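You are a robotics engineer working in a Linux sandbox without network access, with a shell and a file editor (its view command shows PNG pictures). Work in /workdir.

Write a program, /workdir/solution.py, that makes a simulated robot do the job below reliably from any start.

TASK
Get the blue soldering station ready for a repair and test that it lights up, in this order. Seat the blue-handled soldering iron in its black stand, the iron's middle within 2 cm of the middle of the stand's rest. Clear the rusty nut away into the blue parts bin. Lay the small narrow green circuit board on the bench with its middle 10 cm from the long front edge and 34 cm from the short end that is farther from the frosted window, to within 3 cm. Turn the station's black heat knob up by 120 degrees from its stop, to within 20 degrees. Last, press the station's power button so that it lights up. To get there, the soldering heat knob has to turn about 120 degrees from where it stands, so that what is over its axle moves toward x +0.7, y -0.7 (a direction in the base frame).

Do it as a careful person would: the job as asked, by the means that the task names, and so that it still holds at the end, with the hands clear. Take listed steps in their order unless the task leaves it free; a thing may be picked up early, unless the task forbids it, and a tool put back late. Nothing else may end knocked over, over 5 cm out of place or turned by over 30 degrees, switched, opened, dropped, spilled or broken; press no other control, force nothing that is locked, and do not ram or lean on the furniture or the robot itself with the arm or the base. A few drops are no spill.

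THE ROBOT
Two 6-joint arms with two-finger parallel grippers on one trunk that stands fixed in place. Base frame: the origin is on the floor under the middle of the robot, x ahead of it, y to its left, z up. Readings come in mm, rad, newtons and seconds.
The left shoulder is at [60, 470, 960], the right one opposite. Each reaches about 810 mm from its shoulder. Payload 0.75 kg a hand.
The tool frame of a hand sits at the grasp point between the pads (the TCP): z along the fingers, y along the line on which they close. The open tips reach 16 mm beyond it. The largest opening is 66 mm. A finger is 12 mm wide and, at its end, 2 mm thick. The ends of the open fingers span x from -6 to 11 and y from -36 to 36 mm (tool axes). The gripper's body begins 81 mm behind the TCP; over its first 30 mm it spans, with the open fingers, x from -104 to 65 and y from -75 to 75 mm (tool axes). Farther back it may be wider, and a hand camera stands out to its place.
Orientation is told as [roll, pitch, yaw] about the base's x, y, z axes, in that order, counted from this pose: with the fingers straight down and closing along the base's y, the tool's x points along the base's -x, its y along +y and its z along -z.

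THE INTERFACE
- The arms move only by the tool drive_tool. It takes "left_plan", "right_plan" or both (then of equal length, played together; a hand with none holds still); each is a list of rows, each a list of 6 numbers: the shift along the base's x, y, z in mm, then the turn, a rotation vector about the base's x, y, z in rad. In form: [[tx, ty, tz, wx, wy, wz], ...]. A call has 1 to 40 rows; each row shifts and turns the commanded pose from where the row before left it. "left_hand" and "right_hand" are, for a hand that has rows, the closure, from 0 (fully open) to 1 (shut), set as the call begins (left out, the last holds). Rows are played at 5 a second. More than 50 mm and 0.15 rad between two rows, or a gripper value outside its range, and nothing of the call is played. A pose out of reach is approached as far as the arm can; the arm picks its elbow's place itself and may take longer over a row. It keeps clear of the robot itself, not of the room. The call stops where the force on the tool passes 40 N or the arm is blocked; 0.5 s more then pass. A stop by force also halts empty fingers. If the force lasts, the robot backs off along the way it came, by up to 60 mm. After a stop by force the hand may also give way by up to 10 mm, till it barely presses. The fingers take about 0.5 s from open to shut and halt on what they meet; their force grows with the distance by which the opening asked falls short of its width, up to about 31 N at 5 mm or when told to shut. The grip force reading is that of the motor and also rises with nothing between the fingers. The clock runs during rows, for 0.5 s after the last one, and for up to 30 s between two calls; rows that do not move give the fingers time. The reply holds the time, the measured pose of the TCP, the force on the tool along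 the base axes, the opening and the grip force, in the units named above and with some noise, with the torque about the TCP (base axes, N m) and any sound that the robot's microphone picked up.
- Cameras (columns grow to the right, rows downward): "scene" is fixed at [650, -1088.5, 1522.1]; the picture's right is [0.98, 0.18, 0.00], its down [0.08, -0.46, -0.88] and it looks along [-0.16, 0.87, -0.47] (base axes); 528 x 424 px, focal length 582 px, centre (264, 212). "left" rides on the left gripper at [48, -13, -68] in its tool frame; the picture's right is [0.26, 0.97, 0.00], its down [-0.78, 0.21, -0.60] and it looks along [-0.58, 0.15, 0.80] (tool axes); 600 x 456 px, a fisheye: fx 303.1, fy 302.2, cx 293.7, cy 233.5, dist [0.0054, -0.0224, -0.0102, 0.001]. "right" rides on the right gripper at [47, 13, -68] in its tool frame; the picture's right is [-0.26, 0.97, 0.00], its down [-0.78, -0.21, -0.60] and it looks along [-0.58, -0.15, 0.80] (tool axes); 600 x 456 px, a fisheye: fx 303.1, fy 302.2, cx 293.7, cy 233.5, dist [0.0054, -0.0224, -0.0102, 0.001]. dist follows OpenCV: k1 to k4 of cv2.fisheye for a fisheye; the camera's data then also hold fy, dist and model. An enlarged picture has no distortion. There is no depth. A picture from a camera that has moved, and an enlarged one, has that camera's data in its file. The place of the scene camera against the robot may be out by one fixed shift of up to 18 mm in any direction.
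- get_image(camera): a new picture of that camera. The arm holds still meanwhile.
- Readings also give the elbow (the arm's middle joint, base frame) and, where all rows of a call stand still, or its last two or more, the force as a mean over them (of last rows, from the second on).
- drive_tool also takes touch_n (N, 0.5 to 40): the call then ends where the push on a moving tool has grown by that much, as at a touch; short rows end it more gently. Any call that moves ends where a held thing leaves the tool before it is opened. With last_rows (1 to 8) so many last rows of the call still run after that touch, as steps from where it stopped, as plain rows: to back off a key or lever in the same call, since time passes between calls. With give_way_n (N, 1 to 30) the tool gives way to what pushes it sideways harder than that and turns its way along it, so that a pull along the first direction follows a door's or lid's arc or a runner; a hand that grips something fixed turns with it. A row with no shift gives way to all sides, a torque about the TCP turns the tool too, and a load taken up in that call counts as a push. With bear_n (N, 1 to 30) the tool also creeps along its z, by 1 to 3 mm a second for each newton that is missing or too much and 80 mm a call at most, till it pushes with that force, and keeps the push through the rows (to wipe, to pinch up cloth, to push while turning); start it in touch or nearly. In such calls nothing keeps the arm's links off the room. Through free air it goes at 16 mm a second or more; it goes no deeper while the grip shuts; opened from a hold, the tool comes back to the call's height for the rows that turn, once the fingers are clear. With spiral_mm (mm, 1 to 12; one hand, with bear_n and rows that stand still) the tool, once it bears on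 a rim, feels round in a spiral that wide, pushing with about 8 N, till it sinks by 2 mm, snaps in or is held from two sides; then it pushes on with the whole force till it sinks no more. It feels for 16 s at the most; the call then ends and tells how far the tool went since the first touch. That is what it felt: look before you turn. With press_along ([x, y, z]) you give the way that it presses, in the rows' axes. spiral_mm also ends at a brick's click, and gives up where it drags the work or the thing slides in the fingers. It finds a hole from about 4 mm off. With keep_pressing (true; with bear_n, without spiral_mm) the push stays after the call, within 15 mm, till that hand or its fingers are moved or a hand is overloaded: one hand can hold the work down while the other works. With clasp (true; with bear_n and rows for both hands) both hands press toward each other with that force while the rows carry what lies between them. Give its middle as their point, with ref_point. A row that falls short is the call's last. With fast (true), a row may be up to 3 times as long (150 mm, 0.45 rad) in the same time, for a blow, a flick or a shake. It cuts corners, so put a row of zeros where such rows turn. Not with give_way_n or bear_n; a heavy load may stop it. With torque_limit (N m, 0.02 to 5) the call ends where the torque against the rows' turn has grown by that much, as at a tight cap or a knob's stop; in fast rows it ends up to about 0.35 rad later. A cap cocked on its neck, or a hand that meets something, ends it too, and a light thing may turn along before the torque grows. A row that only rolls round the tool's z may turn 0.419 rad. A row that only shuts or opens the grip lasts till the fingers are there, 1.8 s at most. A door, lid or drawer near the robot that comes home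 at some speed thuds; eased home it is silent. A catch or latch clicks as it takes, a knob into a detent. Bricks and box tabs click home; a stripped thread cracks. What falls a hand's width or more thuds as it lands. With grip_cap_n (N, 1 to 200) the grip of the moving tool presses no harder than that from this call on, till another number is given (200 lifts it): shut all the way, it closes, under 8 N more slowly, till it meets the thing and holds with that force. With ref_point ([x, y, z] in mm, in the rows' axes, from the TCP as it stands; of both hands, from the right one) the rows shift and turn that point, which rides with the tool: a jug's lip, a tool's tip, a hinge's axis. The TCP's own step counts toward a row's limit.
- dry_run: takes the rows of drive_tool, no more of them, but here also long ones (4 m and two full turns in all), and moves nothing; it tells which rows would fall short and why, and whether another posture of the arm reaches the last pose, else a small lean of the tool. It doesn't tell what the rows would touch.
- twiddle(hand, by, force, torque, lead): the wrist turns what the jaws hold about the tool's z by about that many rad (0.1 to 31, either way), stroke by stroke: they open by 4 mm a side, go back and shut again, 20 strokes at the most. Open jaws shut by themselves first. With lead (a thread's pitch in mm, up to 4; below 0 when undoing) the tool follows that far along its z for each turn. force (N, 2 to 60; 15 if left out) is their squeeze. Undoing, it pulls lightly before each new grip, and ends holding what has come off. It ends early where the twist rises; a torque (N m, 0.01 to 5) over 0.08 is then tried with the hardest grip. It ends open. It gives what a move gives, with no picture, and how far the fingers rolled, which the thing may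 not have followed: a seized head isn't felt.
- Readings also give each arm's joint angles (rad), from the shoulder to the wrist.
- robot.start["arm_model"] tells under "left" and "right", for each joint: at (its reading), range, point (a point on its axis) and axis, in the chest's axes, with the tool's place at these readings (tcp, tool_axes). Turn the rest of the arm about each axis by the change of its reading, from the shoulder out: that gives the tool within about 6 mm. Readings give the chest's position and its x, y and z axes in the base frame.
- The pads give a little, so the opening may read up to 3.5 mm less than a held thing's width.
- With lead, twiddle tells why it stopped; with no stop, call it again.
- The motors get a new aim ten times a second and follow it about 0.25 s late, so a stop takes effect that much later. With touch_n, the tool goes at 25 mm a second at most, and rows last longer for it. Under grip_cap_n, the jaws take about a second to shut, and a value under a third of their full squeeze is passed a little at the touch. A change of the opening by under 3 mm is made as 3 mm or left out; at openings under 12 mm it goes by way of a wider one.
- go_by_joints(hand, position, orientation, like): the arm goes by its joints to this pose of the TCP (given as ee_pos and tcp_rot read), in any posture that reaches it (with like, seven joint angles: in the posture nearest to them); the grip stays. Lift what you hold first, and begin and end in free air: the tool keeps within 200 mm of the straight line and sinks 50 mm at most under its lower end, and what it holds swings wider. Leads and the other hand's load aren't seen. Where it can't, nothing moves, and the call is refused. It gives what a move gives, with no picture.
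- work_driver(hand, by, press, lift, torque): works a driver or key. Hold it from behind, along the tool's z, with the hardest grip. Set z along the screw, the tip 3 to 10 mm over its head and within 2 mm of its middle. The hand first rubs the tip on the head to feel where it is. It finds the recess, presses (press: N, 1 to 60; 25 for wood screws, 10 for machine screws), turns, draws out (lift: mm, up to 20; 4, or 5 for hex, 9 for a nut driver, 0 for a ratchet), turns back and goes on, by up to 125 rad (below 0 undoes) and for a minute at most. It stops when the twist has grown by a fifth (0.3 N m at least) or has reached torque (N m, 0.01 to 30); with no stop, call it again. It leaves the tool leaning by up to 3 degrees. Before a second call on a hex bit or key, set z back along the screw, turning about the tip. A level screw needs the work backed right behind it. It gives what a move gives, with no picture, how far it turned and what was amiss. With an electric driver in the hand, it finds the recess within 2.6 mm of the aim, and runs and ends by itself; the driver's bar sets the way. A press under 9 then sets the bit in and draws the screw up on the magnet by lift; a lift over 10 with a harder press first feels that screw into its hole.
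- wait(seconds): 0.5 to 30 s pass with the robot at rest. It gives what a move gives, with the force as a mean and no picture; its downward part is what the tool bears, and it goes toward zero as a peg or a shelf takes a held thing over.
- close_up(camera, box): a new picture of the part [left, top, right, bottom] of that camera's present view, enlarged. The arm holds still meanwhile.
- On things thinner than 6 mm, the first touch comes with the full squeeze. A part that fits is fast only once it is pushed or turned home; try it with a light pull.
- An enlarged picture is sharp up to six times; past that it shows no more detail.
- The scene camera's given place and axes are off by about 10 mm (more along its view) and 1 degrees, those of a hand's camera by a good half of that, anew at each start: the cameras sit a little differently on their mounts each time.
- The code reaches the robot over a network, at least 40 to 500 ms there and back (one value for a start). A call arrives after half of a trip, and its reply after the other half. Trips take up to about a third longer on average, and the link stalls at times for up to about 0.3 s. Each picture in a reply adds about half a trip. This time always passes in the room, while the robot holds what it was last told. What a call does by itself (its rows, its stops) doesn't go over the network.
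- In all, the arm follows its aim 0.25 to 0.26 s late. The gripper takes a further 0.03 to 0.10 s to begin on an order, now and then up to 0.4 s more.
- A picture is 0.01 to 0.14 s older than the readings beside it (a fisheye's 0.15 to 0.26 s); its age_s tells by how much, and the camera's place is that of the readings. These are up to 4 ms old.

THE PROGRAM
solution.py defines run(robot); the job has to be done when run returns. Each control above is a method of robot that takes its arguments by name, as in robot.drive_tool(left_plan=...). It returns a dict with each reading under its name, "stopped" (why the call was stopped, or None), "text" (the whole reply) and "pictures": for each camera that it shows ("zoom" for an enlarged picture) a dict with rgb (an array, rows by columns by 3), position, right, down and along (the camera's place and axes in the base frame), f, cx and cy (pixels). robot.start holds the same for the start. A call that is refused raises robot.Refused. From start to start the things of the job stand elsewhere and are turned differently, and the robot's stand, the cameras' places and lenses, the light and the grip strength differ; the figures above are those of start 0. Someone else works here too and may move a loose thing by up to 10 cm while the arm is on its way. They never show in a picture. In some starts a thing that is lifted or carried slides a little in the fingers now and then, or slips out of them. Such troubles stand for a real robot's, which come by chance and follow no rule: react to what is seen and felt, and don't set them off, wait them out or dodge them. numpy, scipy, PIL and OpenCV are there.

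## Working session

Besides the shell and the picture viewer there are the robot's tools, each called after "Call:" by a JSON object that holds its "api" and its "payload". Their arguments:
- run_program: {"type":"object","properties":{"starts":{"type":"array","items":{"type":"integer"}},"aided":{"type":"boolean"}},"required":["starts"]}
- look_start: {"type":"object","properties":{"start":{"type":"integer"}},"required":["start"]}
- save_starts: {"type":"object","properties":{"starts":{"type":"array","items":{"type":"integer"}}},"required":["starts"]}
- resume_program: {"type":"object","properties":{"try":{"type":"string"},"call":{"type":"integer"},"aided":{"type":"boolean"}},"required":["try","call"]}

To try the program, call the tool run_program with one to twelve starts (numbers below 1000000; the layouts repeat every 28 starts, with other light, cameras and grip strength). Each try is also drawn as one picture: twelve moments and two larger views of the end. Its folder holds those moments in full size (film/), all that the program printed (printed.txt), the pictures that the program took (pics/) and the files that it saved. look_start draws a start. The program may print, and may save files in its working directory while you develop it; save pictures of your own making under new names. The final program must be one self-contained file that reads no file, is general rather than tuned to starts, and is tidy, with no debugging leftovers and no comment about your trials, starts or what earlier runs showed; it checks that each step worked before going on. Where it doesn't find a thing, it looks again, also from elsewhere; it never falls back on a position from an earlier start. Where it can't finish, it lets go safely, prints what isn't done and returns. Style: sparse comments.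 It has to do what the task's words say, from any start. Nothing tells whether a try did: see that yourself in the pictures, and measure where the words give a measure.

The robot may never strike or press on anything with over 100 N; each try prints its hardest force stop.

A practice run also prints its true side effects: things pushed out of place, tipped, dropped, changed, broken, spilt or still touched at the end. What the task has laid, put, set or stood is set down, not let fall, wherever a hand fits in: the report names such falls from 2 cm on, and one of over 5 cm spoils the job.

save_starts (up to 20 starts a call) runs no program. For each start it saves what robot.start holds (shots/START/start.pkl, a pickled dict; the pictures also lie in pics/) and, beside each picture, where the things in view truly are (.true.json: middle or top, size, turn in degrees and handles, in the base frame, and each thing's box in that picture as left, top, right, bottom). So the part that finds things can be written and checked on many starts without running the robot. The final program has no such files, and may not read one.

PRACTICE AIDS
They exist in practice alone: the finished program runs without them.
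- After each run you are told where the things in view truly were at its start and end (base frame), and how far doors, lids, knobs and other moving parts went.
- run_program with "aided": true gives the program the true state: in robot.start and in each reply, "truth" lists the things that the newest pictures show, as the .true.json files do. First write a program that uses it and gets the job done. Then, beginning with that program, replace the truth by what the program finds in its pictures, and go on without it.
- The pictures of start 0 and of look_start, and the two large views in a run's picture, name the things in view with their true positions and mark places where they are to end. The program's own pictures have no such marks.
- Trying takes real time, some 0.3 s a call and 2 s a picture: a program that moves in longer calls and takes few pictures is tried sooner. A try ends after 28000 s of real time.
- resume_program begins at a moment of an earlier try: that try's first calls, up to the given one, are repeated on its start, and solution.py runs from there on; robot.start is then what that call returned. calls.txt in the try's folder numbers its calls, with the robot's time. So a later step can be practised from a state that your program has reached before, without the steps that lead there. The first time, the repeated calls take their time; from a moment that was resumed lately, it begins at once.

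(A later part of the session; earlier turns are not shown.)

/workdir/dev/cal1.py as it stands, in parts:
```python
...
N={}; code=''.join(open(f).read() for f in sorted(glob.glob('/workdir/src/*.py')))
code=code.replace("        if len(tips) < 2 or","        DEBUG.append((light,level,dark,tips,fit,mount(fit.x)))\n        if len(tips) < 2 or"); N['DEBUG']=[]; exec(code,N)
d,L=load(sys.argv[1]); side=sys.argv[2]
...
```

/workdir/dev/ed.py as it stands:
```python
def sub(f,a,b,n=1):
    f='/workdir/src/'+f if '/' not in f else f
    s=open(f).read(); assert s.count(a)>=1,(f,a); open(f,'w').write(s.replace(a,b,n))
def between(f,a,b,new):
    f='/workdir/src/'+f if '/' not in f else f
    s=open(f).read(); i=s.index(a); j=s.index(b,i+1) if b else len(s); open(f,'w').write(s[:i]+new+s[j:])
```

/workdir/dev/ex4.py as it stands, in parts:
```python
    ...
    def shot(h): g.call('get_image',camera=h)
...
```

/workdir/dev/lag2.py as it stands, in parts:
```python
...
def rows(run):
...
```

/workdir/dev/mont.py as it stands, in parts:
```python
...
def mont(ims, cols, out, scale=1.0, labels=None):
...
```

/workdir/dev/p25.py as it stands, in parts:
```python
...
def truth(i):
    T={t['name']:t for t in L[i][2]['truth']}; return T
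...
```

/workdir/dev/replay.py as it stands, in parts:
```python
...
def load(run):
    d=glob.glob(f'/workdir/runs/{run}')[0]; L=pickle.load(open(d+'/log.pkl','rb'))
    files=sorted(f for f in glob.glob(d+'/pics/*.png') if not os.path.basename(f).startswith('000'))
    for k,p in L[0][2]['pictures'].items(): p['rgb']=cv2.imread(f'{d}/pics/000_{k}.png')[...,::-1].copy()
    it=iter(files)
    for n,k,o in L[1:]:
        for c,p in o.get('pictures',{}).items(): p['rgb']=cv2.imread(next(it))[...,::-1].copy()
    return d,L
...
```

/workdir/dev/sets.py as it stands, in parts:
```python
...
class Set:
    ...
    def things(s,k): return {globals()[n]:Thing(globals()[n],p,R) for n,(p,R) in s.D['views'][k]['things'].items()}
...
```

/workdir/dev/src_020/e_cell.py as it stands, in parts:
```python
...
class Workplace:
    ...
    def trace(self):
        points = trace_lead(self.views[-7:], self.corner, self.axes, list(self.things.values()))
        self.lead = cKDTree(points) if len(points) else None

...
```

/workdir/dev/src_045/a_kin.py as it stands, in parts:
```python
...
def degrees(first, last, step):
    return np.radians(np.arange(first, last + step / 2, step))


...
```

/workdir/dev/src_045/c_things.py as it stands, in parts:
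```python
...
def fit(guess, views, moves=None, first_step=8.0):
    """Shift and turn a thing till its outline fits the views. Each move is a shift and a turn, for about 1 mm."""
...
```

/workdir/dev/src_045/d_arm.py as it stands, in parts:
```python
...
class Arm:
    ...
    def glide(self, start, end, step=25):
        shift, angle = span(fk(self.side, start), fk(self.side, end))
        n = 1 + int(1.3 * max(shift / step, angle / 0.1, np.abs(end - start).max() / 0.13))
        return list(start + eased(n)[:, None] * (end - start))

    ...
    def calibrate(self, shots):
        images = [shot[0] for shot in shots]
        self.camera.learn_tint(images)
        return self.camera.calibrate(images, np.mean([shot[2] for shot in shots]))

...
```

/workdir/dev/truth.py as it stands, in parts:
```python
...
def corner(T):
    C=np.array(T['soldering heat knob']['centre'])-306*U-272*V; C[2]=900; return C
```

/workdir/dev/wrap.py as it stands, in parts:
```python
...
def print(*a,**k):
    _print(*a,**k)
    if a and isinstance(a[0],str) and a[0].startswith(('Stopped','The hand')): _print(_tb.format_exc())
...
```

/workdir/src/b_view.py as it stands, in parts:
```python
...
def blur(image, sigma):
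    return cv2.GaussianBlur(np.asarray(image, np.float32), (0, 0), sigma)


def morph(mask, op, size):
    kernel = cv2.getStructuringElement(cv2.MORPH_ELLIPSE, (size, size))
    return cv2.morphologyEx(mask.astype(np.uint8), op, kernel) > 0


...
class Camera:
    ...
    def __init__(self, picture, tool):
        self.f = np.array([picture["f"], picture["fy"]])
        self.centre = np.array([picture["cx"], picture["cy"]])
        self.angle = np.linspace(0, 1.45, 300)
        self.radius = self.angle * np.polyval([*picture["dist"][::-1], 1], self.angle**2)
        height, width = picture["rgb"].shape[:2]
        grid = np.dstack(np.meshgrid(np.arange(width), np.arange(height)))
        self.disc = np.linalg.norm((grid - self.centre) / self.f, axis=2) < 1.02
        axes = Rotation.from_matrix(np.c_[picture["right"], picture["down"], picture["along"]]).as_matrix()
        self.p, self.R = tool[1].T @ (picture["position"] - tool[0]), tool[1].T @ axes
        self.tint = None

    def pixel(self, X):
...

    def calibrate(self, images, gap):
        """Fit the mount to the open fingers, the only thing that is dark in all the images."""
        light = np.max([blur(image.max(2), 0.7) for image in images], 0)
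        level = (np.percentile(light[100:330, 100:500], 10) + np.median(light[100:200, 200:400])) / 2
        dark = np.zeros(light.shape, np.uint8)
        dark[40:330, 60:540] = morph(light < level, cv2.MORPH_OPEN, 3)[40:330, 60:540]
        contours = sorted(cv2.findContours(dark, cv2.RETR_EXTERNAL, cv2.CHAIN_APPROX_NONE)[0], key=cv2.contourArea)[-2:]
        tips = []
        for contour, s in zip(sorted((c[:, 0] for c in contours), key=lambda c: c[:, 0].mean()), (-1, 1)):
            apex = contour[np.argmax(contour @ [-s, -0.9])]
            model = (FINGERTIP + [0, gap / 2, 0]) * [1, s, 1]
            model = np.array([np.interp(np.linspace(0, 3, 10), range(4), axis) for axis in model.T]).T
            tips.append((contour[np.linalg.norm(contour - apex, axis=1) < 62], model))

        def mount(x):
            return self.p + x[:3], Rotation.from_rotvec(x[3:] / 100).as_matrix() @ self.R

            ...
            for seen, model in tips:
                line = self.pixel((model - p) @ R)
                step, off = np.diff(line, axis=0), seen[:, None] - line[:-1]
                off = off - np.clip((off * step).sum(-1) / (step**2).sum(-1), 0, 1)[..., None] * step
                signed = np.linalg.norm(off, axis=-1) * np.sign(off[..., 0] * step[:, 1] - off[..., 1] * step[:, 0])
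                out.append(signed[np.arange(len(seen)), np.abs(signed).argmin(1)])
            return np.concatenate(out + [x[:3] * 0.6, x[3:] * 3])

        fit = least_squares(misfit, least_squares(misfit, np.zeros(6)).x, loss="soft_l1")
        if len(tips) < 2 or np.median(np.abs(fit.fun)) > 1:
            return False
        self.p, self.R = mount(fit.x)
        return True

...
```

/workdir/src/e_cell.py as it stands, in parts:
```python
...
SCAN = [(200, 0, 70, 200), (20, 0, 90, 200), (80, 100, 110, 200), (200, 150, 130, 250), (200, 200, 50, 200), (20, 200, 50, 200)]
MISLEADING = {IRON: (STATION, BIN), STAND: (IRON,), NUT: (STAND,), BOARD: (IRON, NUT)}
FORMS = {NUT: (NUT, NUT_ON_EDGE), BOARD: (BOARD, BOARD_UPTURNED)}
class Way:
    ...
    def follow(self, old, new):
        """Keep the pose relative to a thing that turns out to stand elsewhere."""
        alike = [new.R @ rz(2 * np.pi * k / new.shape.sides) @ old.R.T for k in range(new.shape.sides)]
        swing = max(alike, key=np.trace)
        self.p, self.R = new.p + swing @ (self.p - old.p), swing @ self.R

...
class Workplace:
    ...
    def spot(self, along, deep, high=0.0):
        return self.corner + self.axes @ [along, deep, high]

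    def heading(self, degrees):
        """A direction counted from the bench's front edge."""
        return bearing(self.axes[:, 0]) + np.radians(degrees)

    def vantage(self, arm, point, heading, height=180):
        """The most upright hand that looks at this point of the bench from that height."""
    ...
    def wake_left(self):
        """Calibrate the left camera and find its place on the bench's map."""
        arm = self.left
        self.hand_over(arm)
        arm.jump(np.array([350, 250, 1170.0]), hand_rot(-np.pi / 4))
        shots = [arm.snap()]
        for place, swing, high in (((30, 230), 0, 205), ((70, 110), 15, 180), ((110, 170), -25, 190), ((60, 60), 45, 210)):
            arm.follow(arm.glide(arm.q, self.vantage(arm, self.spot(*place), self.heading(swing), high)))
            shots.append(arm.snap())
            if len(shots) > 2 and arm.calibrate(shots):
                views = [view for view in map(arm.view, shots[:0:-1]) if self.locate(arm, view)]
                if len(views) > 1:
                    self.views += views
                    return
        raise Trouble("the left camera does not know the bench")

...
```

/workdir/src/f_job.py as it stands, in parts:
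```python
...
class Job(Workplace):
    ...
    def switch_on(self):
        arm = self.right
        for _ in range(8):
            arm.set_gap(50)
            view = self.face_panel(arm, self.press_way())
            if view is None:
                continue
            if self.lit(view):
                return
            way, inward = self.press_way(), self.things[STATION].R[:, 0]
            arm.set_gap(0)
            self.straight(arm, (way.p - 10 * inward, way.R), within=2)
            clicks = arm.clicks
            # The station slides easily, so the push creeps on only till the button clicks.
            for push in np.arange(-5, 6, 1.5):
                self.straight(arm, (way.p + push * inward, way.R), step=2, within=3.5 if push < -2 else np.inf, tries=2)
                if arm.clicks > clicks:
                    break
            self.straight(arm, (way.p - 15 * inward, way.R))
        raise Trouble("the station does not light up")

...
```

View /workdir/dev/a.png

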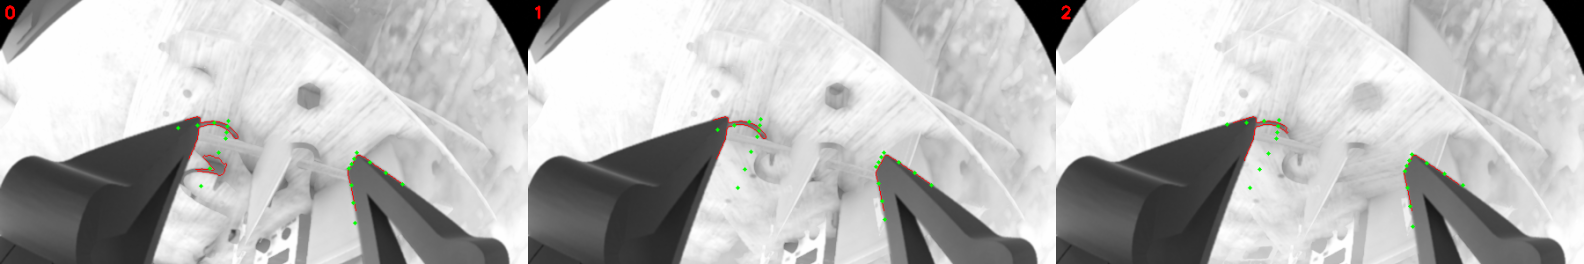

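```bash
cd /workdir && python3 - <<'EOF'
import glob,re,pickle,numpy as np
# number of creep steps until the click, per first press
out=[]
for d in sorted(glob.glob('/workdir/runs/0[345][0-9]_start*')):
    try: T=open(d+'/trace.txt').read()
    except: continue
    if '##### switch_on' not in T: continue
    T=T.split('##### switch_on')[1].split('##### review')[0]
    presses=[p.split('gap 50')[0].count('move right')-2 for p in T.split('gap 0 ->')[1:]]
    out.append(presses)
    if len(presses)>1: print(d[-13:],presses)
print(np.bincount([p[0] for p in out if p]))
EOF
cat > dev/cal2.py <<'EOF'
import sys,glob,os,pickle; sys.path.insert(0,'/workdir/dev')
import numpy as np,cv2
np.set_printoptions(precision=1,suppress=True,linewidth=200)
N={}; exec(''.join(open(f).read() for f in sorted(glob.glob('/workdir/src/*.py'))),N)
rd=lambda f:cv2.imread(f)[...,::-1].copy(); D=[]
for d in sorted(glob.glob('/workdir/runs/0[2345][0-9]_start*')):
    if int(d.split('/')[-1][:3])<24 or not os.path.exists(d+'/log.pkl'): continue
    L=pickle.load(open(d+'/log.pkl','rb'))
    if len(L)<24 or L[1][0]!='go_by_joints': continue
    for side,n in (('right',5),('left',3)):
        fs=sorted(glob.glob(f'{d}/pics/*_{side}.png')); start=rd(fs[0]); ims=[rd(f) for f in fs[1:1+n]]
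        pic=dict(L[0][2]['pictures'][side],rgb=start); res=[]
        for images in (ims,ims+[start]):
            cam=N['Camera'](pic,N['read_pose'](side,L[0][2])); ok=cam.calibrate(images,65.9); res.append((ok,cam.p,cam.R))
        a,b=res; dp=np.linalg.norm(a[1]-b[1]); dr=np.degrees(np.linalg.norm(N['rotvec'](a[2]@b[2].T)))
        if a[0] and b[0]: D.append((dp,dr))
        if not(a[0] and b[0]) or dp>1 or dr>0.5: print(d[-13:],side,a[0],b[0],b[1]-a[1],'%.2f'%dr,flush=True)
print(len(D),np.percentile(D,[50,90,99],axis=0)*10)
EOF
timeout 550 python3 dev/cal2.py
```

```text
051_start1222 [8, 8, 8, 7]
052_start1168 [8, 8, 8, 8, 8, 8, 8]
052_start1175 [8, 7]
[ 0  0  0  2  6 28 20 22  9]
s/024_start48 left False True [ 8.4 -0.8 -7.5] 0.75
/025_start117 left True True [-1.5 -2.7  0.2] 1.59
s/025_start80 left False False [0. 0. 0.] 0.00
s/025_start89 left True True [-0.5 -0.8  0.6] 0.53
s/025_start93 left True True [-1.  -2.5  4.3] 1.00
s/026_start75 left True True [-0.3 -1.2  0.5] 0.62
/027_start104 left True True [-3.4  4.3 19.6] 4.83
s/027_start79 left True True [-0.8 -0.2  1.9] 0.77
/028_start104 left False True [ 0.8  4.4 -8.7] 0.23
/029_start116 left True True [0.7 1.  3.2] 1.69
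/029_start131 left True True [-0.7 -1.5  1.3] 0.66
/029_start140 left True True [ 0.7 -0.4  0.7] 0.88
031_start1020 left False True [ 4.   3.9 -8.1] 0.24
031_start1025 left True True [0.2 0.7 0.4] 0.52
032_start1102 left True True [-3.4 -4.   0.3] 2.84
032_start1104 left False True [-0.1 -1.7  3.3] 0.02
032_start1105 left True True [-0.5 -0.5  0.8] 0.40
032_start1111 left True True [ 1.1 -0.7  1. ] 1.11
035_start1112 left False True [2.9 2.  2.4] 0.78
035_start1117 left True True [-0.8 -2.   1.7] 0.92
036_start1139 left False True [ 1.9 -0.8  7.7] 0.43
044_start1145 left False True [-1.1  1.4  4.3] 0.11
050_start1158 left False True [-0.8  0.8  2. ] 0.07
051_start1020 left False True [ 4.   3.9 -8.1] 0.25
052_start1169 left False True [  8.  -11.   -7.3] 0.29
315 [[ 1.2  0.7]
 [ 5.1  2.8]
 [33.8 15.3]]
```

```bash
cd /workdir; cat > dev/cal3.py <<'EOF'
import sys,glob,os,pickle; sys.path.insert(0,'/workdir/dev')
import numpy as np,cv2
np.set_printoptions(precision=2,suppress=True,linewidth=200)
N={'DEBUG':[]}; code=''.join(open(f).read() for f in sorted(glob.glob('/workdir/src/*.py')))
exec(code.replace("        if len(tips) < 2 or","        DEBUG.append(np.abs(fit.fun[:-6]))\n        if len(tips) < 2 or"),N)
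rd=lambda f:cv2.imread(f)[...,::-1].copy(); rows=[]
for d in sorted(glob.glob('/workdir/runs/0[2345][0-9]_start*')):
    if int(d.split('/')[-1][:3])<24 or not os.path.exists(d+'/log.pkl'): continue
    L=pickle.load(open(d+'/log.pkl','rb'))
    if len(L)<24 or L[1][0]!='go_by_joints': continue
    for side,n in (('right',5),('left',3)):
        fs=sorted(glob.glob(f'{d}/pics/*_{side}.png')); start=rd(fs[0]); ims=[rd(f) for f in fs[1:1+n]]
        pic=dict(L[0][2]['pictures'][side],rgb=start); res=[]
        for images in (ims,ims+[start]):
            cam=N['Camera'](pic,N['read_pose'](side,L[0][2])); ok=cam.calibrate(images,65.9); r=N['DEBUG'][-1]; res.append((ok,cam.p,np.median(r),np.percentile(r,90)))
        a,b=res; rows.append((d[-13:],side,a[0],b[0],np.linalg.norm(a[1]-b[1]),a[2],a[3],b[2],b[3]))
for side in ('right','left'): print(side,'with start: median, p90 residual percentiles',np.percentile([r[-2:] for r in rows if r[1]==side],[50,90,97,100],axis=0).T)
for r in rows:
    if r[2] and r[4]>1.5 or r[8]>1.1: print(r[:4],np.array(r[4:]))
EOF
timeout 550 python3 dev/cal3.py
```

```text
right with start: median, p90 residual percentiles [[0.24 0.26 0.27 0.29]
 [0.53 0.6  0.63 0.7 ]]
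left with start: median, p90 residual percentiles [[ 0.25  0.29  0.41  1.48]
 [ 0.56  0.73  4.53 12.86]]
('/025_start117', 'left', True, True) [3.1  0.31 0.8  0.26 0.57]
('s/025_start64', 'left', True, True) [0.08 0.45 4.4  0.4  4.41]
('s/025_start80', 'left', False, False) [0.   1.28 3.33 1.48 3.29]
('s/025_start93', 'left', True, True) [5.04 0.56 6.53 0.28 0.62]
('s/026_start72', 'left', True, True) [0.38 0.61 5.19 0.57 5.26]
('/027_start104', 'left', True, True) [20.38  0.81 19.19  0.23  0.49]
('s/027_start79', 'left', True, True) [2.06 0.95 7.98 0.73 6.59]
('/028_start127', 'left', True, True) [0.14 0.41 6.84 0.4  6.84]
('/029_start116', 'left', True, True) [3.42 0.68 5.81 0.25 0.51]
('/029_start131', 'left', True, True) [ 2.13  0.52 12.13  0.24  0.48]
('031_start1023', 'left', True, True) [0.16 0.38 5.94 0.36 6.66]
('032_start1102', 'left', True, True) [5.24 0.41 4.66 0.25 0.53]
('032_start1111', 'left', True, True) [ 1.64  0.53 13.09  0.27  0.54]
('035_start1117', 'left', True, True) [ 2.75  0.59 11.61  0.27  0.55]
('036_start1122', 'left', True, True) [ 0.28  0.8  12.62  0.77 12.86]
('052_start1169', 'left', False, True) [15.42  2.56 13.89  0.43  3.87]
```

```bash
cd /workdir && python3 - <<'EOF'
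import sys; sys.path.insert(0,'dev')
from ed import sub
sub('b_view.py','''    def calibrate(self, images, gap):
        """Fit the mount to the open fingers, the only thing that is dark in all the images."""
        light = np.max([blur(image.max(2), 0.7) for image in images], 0)
        level = (np.percentile(light[100:330, 100:500], 10) + np.median(light[100:200, 200:400])) / 2
''','''    def calibrate(self, images, gap, share):
        """Fit the mount to the open fingers: in all the images they have under that share of the background's light."""
        light = np.max([blur(image.max(2), 0.7) for image in (self.first_image, *images)], 0)
        level = (1 - share) * np.percentile(light[100:330, 100:500], 10) + share * np.median(light[100:200, 200:400])
''')
sub('b_view.py','np.median(np.abs(fit.fun)) > 1:','np.percentile(np.abs(fit.fun), 90) > 1.5:')
sub('b_view.py','        self.tint = None\n','        self.first_image, self.tint = picture["rgb"], None\n')
sub('d_arm.py','return self.camera.calibrate(images, np.mean([shot[2] for shot in shots]))','return any(self.camera.calibrate(images, np.mean([shot[2] for shot in shots]), share) for share in (0.5, 0.3))')
EOF
cat > dev/cal4.py <<'EOF'
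import sys,glob,os,pickle; sys.path.insert(0,'/workdir/dev')
import numpy as np,cv2
np.set_printoptions(precision=2,suppress=True,linewidth=200)
N={'DEBUG':[]}; code=''.join(open(f).read() for f in sorted(glob.glob('/workdir/src/*.py')))
exec(code.replace("        if len(tips) < 2 or","        DEBUG.append(np.abs(fit.fun))\n        if len(tips) < 2 or"),N)
rd=lambda f:cv2.imread(f)[...,::-1].copy(); D=[]; shares=(0.5,0.3,0.2); oks=[]
for d in sorted(glob.glob('/workdir/runs/0[2345][0-9]_start*')):
    if int(d.split('/')[-1][:3])<24 or not os.path.exists(d+'/log.pkl'): continue
    L=pickle.load(open(d+'/log.pkl','rb'))
    if len(L)<24 or L[1][0]!='go_by_joints': continue
    for side,n in (('left',3),('right',5)):
        fs=sorted(glob.glob(f'{d}/pics/*_{side}.png')); start=rd(fs[0]); ims=[rd(f) for f in fs[1:1+n]]
        pic=dict(L[0][2]['pictures'][side],rgb=start); res=[]
        for share in shares:
            cam=N['Camera'](pic,N['read_pose'](side,L[0][2])); ok=cam.calibrate(ims,65.9,share); res.append((ok,cam.p,cam.R,np.percentile(N['DEBUG'][-1],90)))
        oks.append([r[0] for r in res])
        if all(oks[-1]): D.append([[*(r[1]-res[0][1]),np.degrees(np.linalg.norm(N['rotvec'](r[2]@res[0][2].T)))] for r in res[1:]])
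        if not res[0][0]: print(d[-13:],side,np.array([r[3] for r in res]),flush=True)
print(len(oks),np.mean(oks,0)); print(np.mean(D,0),np.abs(D).max(0))
EOF
timeout 570 python3 dev/cal4.py
```

```text
s/025_start64 left [4.07 0.84 8.84]
s/025_start80 left [3.53 0.99 9.55]
s/026_start72 left [5.48 0.72 1.03]
s/027_start79 left [ 6.5   2.29 13.6 ]
/028_start127 left [ 6.61 10.52  4.44]
031_start1023 left [6.42 5.74 4.78]
036_start1122 left [12.36  0.87  1.42]
052_start1169 left [4.57 2.14 4.64]
326 [0.98 0.87 0.33]
[[-0.02 -0.06  0.71  0.08]
 [-0.04 -0.14  1.21  0.15]] [[0.22 0.93 1.12 0.56]
 [0.52 0.82 2.5  0.55]]
```

```bash
cd /workdir && cat > dev/cal5.py <<'EOF'
import sys,glob,os,pickle; sys.path.insert(0,'/workdir/dev')
import numpy as np,cv2,mont
N={'DEBUG':[]}; code=''.join(open(f).read() for f in sorted(glob.glob('/workdir/src/*.py')))
exec(code.replace("        if len(tips) < 2 or","        DEBUG.append((light,tips,fit,mount(fit.x)))\n        if len(tips) < 2 or"),N)
rd=lambda f:cv2.imread(f)[...,::-1].copy(); out=[]; names='025_start64 025_start80 026_start72 027_start79 028_start127 031_start1023 036_start1122 052_start1169'.split()
for r in names:
    d='/workdir/runs/'+r; L=pickle.load(open(d+'/log.pkl','rb')); fs=sorted(glob.glob(f'{d}/pics/*_left.png')); start=rd(fs[0]); pic=dict(L[0][2]['pictures']['left'],rgb=start)
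    for n in ((3,) if '1169' not in r else (5,4,3)):
        cam=N['Camera'](pic,N['read_pose']('left',L[0][2])); print(r,n,cam.calibrate([rd(f) for f in fs[1:1+n]],65.9,0.5))
    light,tips,fit,(p,R)=N['DEBUG'][-1]; im=cv2.cvtColor(light.astype(np.uint8),cv2.COLOR_GRAY2BGR)
    for seen,model in tips:
        for q in seen: im[q[1],q[0]]=(0,0,255)
    out.append(im[110:330,100:500])
mont.mont(out,4,'/workdir/dev/a.png',0.9,names)
EOF
python3 dev/cal5.py
```

```text
025_start64 3 False
025_start80 3 False
026_start72 3 False
027_start79 3 False
028_start127 3 False
031_start1023 3 False
036_start1122 3 False
052_start1169 5 False
052_start1169 4 False
052_start1169 3 False
```

View /workdir/dev/a.png

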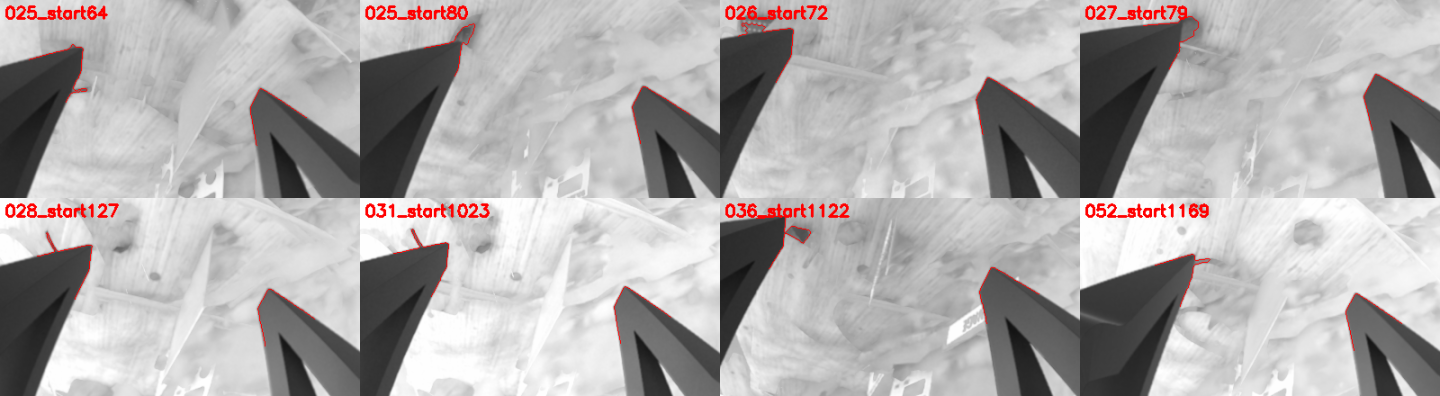

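```bash
cd /workdir && cat > dev/cal6.py <<'EOF'
import sys,glob,os,pickle; sys.path.insert(0,'/workdir/dev')
import numpy as np,cv2
np.set_printoptions(precision=2,suppress=True,linewidth=200)
src=''.join(open(f).read() for f in sorted(glob.glob('/workdir/src/*.py')))
def variant(*subs):
    code=src.replace("        if len(tips) < 2 or","        DEBUG.append((np.abs(fit.fun),mount(fit.x)))\n        if len(tips) < 2 or")
    for a,b in subs: assert a in code,a; code=code.replace(a,b)
    N={'DEBUG':[]}; exec(code,N); return N
cut=("morph(light < level, cv2.MORPH_OPEN, 3)[40:330, 60:540]","(morph(light < level, cv2.MORPH_OPEN, 3) & morph(morph(light < level, cv2.MORPH_OPEN, 15), cv2.MORPH_DILATE, 11))[40:330, 60:540]")
cau=('fit = least_squares(misfit, least_squares(misfit, np.zeros(6)).x, loss="soft_l1")','fit = least_squares(misfit, least_squares(misfit, np.zeros(6), loss="soft_l1", f_scale=3).x, loss="cauchy")')
V={'plain':variant(),'cut':variant(cut),'cut+cauchy':variant(cut,cau)}
rd=lambda f:cv2.imread(f)[...,::-1].copy(); rows={k:[] for k in V}; part=int(sys.argv[1])
for d in sorted(glob.glob('/workdir/runs/0[2345][0-9]_start*'))[part::2]:
    if int(d.split('/')[-1][:3])<24 or not os.path.exists(d+'/log.pkl'): continue
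    L=pickle.load(open(d+'/log.pkl','rb'))
    if len(L)<24 or L[1][0]!='go_by_joints': continue
    fs=sorted(glob.glob(f'{d}/pics/*_left.png')); start=rd(fs[0]); ims=[rd(f) for f in fs[1:4]]
    def cal(N,first,images,share=0.5):
        cam=N['Camera'](dict(L[0][2]['pictures']['left'],rgb=first),N['read_pose']('left',L[0][2])); cam.calibrate(images,65.9,share); return N['DEBUG'][-1]
    ref=next((r for s in (0.5,0.3) if np.percentile((r:=cal(V['plain'],start,ims,s))[0],90)<1),None)
    if ref is None: continue
    for k,N in V.items():
        for first,images in ((ims[0],ims),(start,ims[:2])):
            r,(p,R)=cal(N,first,images); rows[k].append((np.linalg.norm(p-ref[1][0]),np.degrees(np.linalg.norm(N['rotvec'](R@ref[1][1].T))),*np.percentile(r,[50,70,80,90])))
pickle.dump(rows,open(f'/tmp/cal{part}.pkl','wb'))
EOF
(OMP_NUM_THREADS=1 timeout 560 python3 dev/cal6.py 0 &) ; OMP_NUM_THREADS=1 timeout 560 python3 dev/cal6.py 1; sleep 12; python3 - <<'EOF'
import pickle,numpy as np
np.set_printoptions(precision=2,suppress=True)
A=[pickle.load(open(f'/tmp/cal{k}.pkl','rb')) for k in (0,1)]
for k in A[0]:
    r=np.array(A[0][k]+A[1][k]); print(k,len(r),'median err',np.median(r[:,:2],0))
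    for name,c,lim in (('p50<1',2,1),('p70<.8',3,.8),('p80<1',4,1),('p90<1.5',5,1.5)):
        ok=r[:,c]<lim; print('   ',name,'pass %.3f'%ok.mean(),'err p99',np.percentile(r[ok,:2],99,axis=0),'max',r[ok,:2].max(0))
EOF
```

```text
plain 316 median err [0.29 0.17]
    p50<1 pass 0.934 err p99 [8.11 3.88] max [20.38  5.3 ]
    p70<.8 pass 0.794 err p99 [2.35 1.28] max [3.1  1.59]
    p80<1 pass 0.769 err p99 [1.59 0.78] max [3.1  1.59]
    p90<1.5 pass 0.747 err p99 [1.62 0.71] max [3.1  1.59]
cut 316 median err [0.29 0.16]
    p50<1 pass 0.962 err p99 [6.88 3.16] max [8.23 4.22]
    p70<.8 pass 0.861 err p99 [2.48 1.47] max [3.9  2.13]
    p80<1 pass 0.835 err p99 [1.89 0.83] max [3.1  1.59]
    p90<1.5 pass 0.801 err p99 [1.55 0.73] max [3.1  1.59]
cut+cauchy 316 median err [0.34 0.19]
    p50<1 pass 0.991 err p99 [9.79 3.35] max [37.8   8.29]
    p70<.8 pass 0.959 err p99 [3.01 1.49] max [6.53 3.39]
    p80<1 pass 0.902 err p99 [2.57 1.31] max [4.65 2.62]
    p90<1.5 pass 0.804 err p99 [2.74 1.38] max [4.65 2.62]
```

```bash
cd /workdir && python3 - <<'EOF'
import sys; sys.path.insert(0,'dev')
from ed import sub,between
between('b_view.py','    def calibrate(self, images, gap, share):','        contours = sorted','''    def calibrate(self, images, gap):
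        """Fit the mount to the open fingers, the only broad thing that is dark in all the images."""
        light = np.max([blur(image.max(2), 0.7) for image in (self.first_image, *images)], 0)
        dim = light < (np.percentile(light[100:330, 100:500], 10) + np.median(light[100:200, 200:400])) / 2
        broad = morph(dim, cv2.MORPH_OPEN, 3) & morph(morph(dim, cv2.MORPH_OPEN, 15), cv2.MORPH_DILATE, 11)
        dark = np.zeros(light.shape, np.uint8)
        dark[40:330, 60:540] = broad[40:330, 60:540]
''')
sub('b_view.py','fit = least_squares(misfit, least_squares(misfit, np.zeros(6)).x, loss="soft_l1")','fit = least_squares(misfit, least_squares(misfit, np.zeros(6), loss="soft_l1", f_scale=3).x, loss="cauchy")')
sub('b_view.py','np.percentile(np.abs(fit.fun), 90) > 1.5:','np.percentile(np.abs(fit.fun), 80) > 1:')
sub('d_arm.py','return any(self.camera.calibrate(images, np.mean([shot[2] for shot in shots]), share) for share in (0.5, 0.3))','return self.camera.calibrate(images, np.mean([shot[2] for shot in shots]))')
sub('e_cell.py','''        for place, swing, high in (((30, 230), 0, 205), ((70, 110), 15, 180), ((110, 170), -25, 190), ((60, 60), 45, 210)):
            arm.follow(arm.glide(arm.q, self.vantage(arm, self.spot(*place), self.heading(swing), high)))
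''','''        for along, deep, swing, high in LEFT_SURVEY:
            arm.follow(arm.glide(arm.q, self.vantage(arm, self.spot(along, deep), self.heading(swing), high)))
''')
sub('e_cell.py','''MISLEADING = {''','''LEFT_SURVEY = [(30, 230, 0, 205), (70, 110, 15, 180), (110, 170, -25, 190), (60, 60, 45, 210), (20, 130, -35, 220), (100, 40, 0, 190)]
MISLEADING = {''')
sub('f_job.py','np.arange(-5, 6, 1.5)','np.arange(-5, 12, 1.5)')
EOF
cat > dev/cal7.py <<'EOF'
import sys,glob,os,pickle; sys.path.insert(0,'/workdir/dev')
import numpy as np,cv2
np.set_printoptions(precision=2,suppress=True,linewidth=200)
N={}; exec(''.join(open(f).read() for f in sorted(glob.glob('/workdir/src/*.py'))),N)
O={}; exec(open('/workdir/dev/final_045.py').read(),O)
rd=lambda f:cv2.imread(f)[...,::-1].copy(); D={'left':[],'right':[]}
for d in sorted(glob.glob('/workdir/runs/0[2345][0-9]_start*'))[int(sys.argv[1])::2]:
    if int(d.split('/')[-1][:3])<24 or not os.path.exists(d+'/log.pkl'): continue
    L=pickle.load(open(d+'/log.pkl','rb'))
    if len(L)<24 or L[1][0]!='go_by_joints': continue
    for side,n in (('left',3),('right',5)):
        fs=sorted(glob.glob(f'{d}/pics/*_{side}.png')); pic=dict(L[0][2]['pictures'][side],rgb=rd(fs[0])); ims=[rd(f) for f in fs[1:1+n]]
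        a,b=(M['Camera'](pic,M['read_pose'](side,L[0][2])) for M in (N,O)); ok,old=a.calibrate(ims,65.9),b.calibrate(ims,65.9)
        if ok and old: D[side].append([*(a.p-b.p),np.degrees(np.linalg.norm(N['rotvec'](a.R@b.R.T)))])
        if not ok or '1169' in d: print(d[-13:],side,ok,old,flush=True)
for s in D: print(s,len(D[s]),'median',np.median(D[s],0),'p90',np.percentile(np.abs(D[s]),90,axis=0),'max',np.abs(D[s]).max(0))
# are the new places in reach of the left arm for every corner?
if sys.argv[1]=='0':
    class R: pass
    R.start=L[0][2]
    for k in ('left','right'): R.start['pictures'][k]['rgb']=ims[0]
    w=N['Workplace'](R); w.axes=np.array([[.7071,.7071,0],[-.7071,.7071,0],[0,0,1]]); bad=0
    for cx in (190,225,260,297):
        for cy in (-155,-120,-85,-50,-15):
            w.corner=np.array([cx,cy,900.])
            for a,b,sw,h in N['LEFT_SURVEY']:
                try: w.vantage(w.left,w.spot(a,b),w.heading(sw),h)
                except N['Trouble']: print('out of reach',cx,cy,a,b)
EOF
(OMP_NUM_THREADS=1 timeout 560 python3 dev/cal7.py 1 > /tmp/a.txt 2>&1 &) ; OMP_NUM_THREADS=1 timeout 560 python3 dev/cal7.py 0; sleep 10; cat /tmp/a.txt; python3 -c "
import sys; sys.path.insert(0,'dev'); import truth
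print(sorted({tuple(truth.corner(truth.things(i))[:2].round(-1).astype(int).tolist()) for i in range(28)}))"
```

```text
s/027_start79 left False True
052_start1169 left True False
052_start1169 right True True
left 71 median [-0.03 -0.14  0.12  0.22] p90 [0.58 1.02 0.75 0.87] max [ 3.44  4.39 19.6   4.87]
right 81 median [-0.01  0.02  0.    0.07] p90 [0.25 0.24 0.19 0.28] max [0.43 1.94 0.48 1.  ]
left 80 median [-0.03 -0.14  0.1   0.18] p90 [0.59 0.73 0.57 0.66] max [2.1  2.65 4.01 1.68]
right 82 median [-0.01  0.03  0.    0.08] p90 [0.21 0.2  0.16 0.19] max [0.37 0.82 0.25 0.44]
[(190, -120), (230, -150), (230, -80), (260, -120), (260, -50), (300, -80), (300, -10)]
```

```bash
cd /workdir && cat > dev/cal8.py <<'EOF'
import sys,glob,os,pickle; sys.path.insert(0,'/workdir/dev')
import numpy as np,cv2
np.set_printoptions(precision=2,suppress=True,linewidth=200)
src=''.join(open(f).read() for f in sorted(glob.glob('/workdir/src/*.py')))
def variant(*subs):
    code=src.replace("        if len(tips) < 2 or","        DEBUG.append((fit.fun,fit.x,fit.nfev))\n        if len(tips) < 2 or")
    for a,b in subs: assert a in code,a; code=code.replace(a,b)
    N={'DEBUG':[]}; exec(code,N); return N
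new='least_squares(misfit, least_squares(misfit, np.zeros(6), loss="soft_l1", f_scale=3).x, loss="cauchy")'
V={'new':variant(),'oldfit':variant((new,'least_squares(misfit, least_squares(misfit, np.zeros(6)).x, loss="soft_l1")')),
   'lin+cauchy':variant((new,'least_squares(misfit, least_squares(misfit, np.zeros(6)).x, loss="cauchy")')),
   'step':variant((new,'least_squares(misfit, least_squares(misfit, np.zeros(6), loss="soft_l1", f_scale=3, x_scale=5).x, loss="cauchy", x_scale=5)'))}
rd=lambda f:cv2.imread(f)[...,::-1].copy(); C=[]
for d in sorted(glob.glob('/workdir/runs/0[345][0-9]_start*'))[:200:2]:
    if not os.path.exists(d+'/log.pkl'): continue
    L=pickle.load(open(d+'/log.pkl','rb'))
    if len(L)<24 or L[1][0]!='go_by_joints': continue
    side='right'; fs=sorted(glob.glob(f'{d}/pics/*_{side}.png')); pic=dict(L[0][2]['pictures'][side],rgb=rd(fs[0])); ims=[rd(f) for f in fs[1:6]]; res=[]
    for k,M in V.items(): M['Camera'](pic,M['read_pose'](side,L[0][2])).calibrate(ims,65.9); res.append(M['DEBUG'][-1])
    cost=np.array([np.log1p(r[0]**2).sum() for r in res]); rot=np.array([np.degrees(np.linalg.norm(r[1][3:])/100) for r in res]); C.append([cost-cost.min(),rot])
    if np.linalg.norm(res[0][1][3:]-res[1][1][3:])>0.55: print(d[-13:],cost,rot,[r[2] for r in res],res[0][1][3:],res[1][1][3:])
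print(list(V),'excess cost, rotation: mean',np.mean(C,0),'max',np.max(C,0))
EOF
timeout 570 python3 dev/cal8.py
```

```text
044_start1141 [31.   31.27 31.   31.  ] [0.62 0.42 0.62 0.62] [9, 4, 9, 9] [-1.07  0.12  0.15] [-0.46  0.17  0.55]
044_start1149 [27.66 27.77 27.66 27.66] [0.59 0.43 0.59 0.59] [14, 4, 14, 14] [ 0.97  0.31 -0.22] [ 0.49  0.24 -0.52]
052_start1172 [38.55 39.33 38.55 38.55] [1.21 0.54 1.21 1.21] [13, 5, 13, 13] [1.45 0.49 1.46] [0.19 0.3  0.88]
['new', 'oldfit', 'lin+cauchy', 'step'] excess cost, rotation: mean [[0.   0.15 0.   0.  ]
 [0.48 0.42 0.48 0.48]] max [[0.   0.93 0.   0.  ]
 [1.25 1.14 1.25 1.25]]
```

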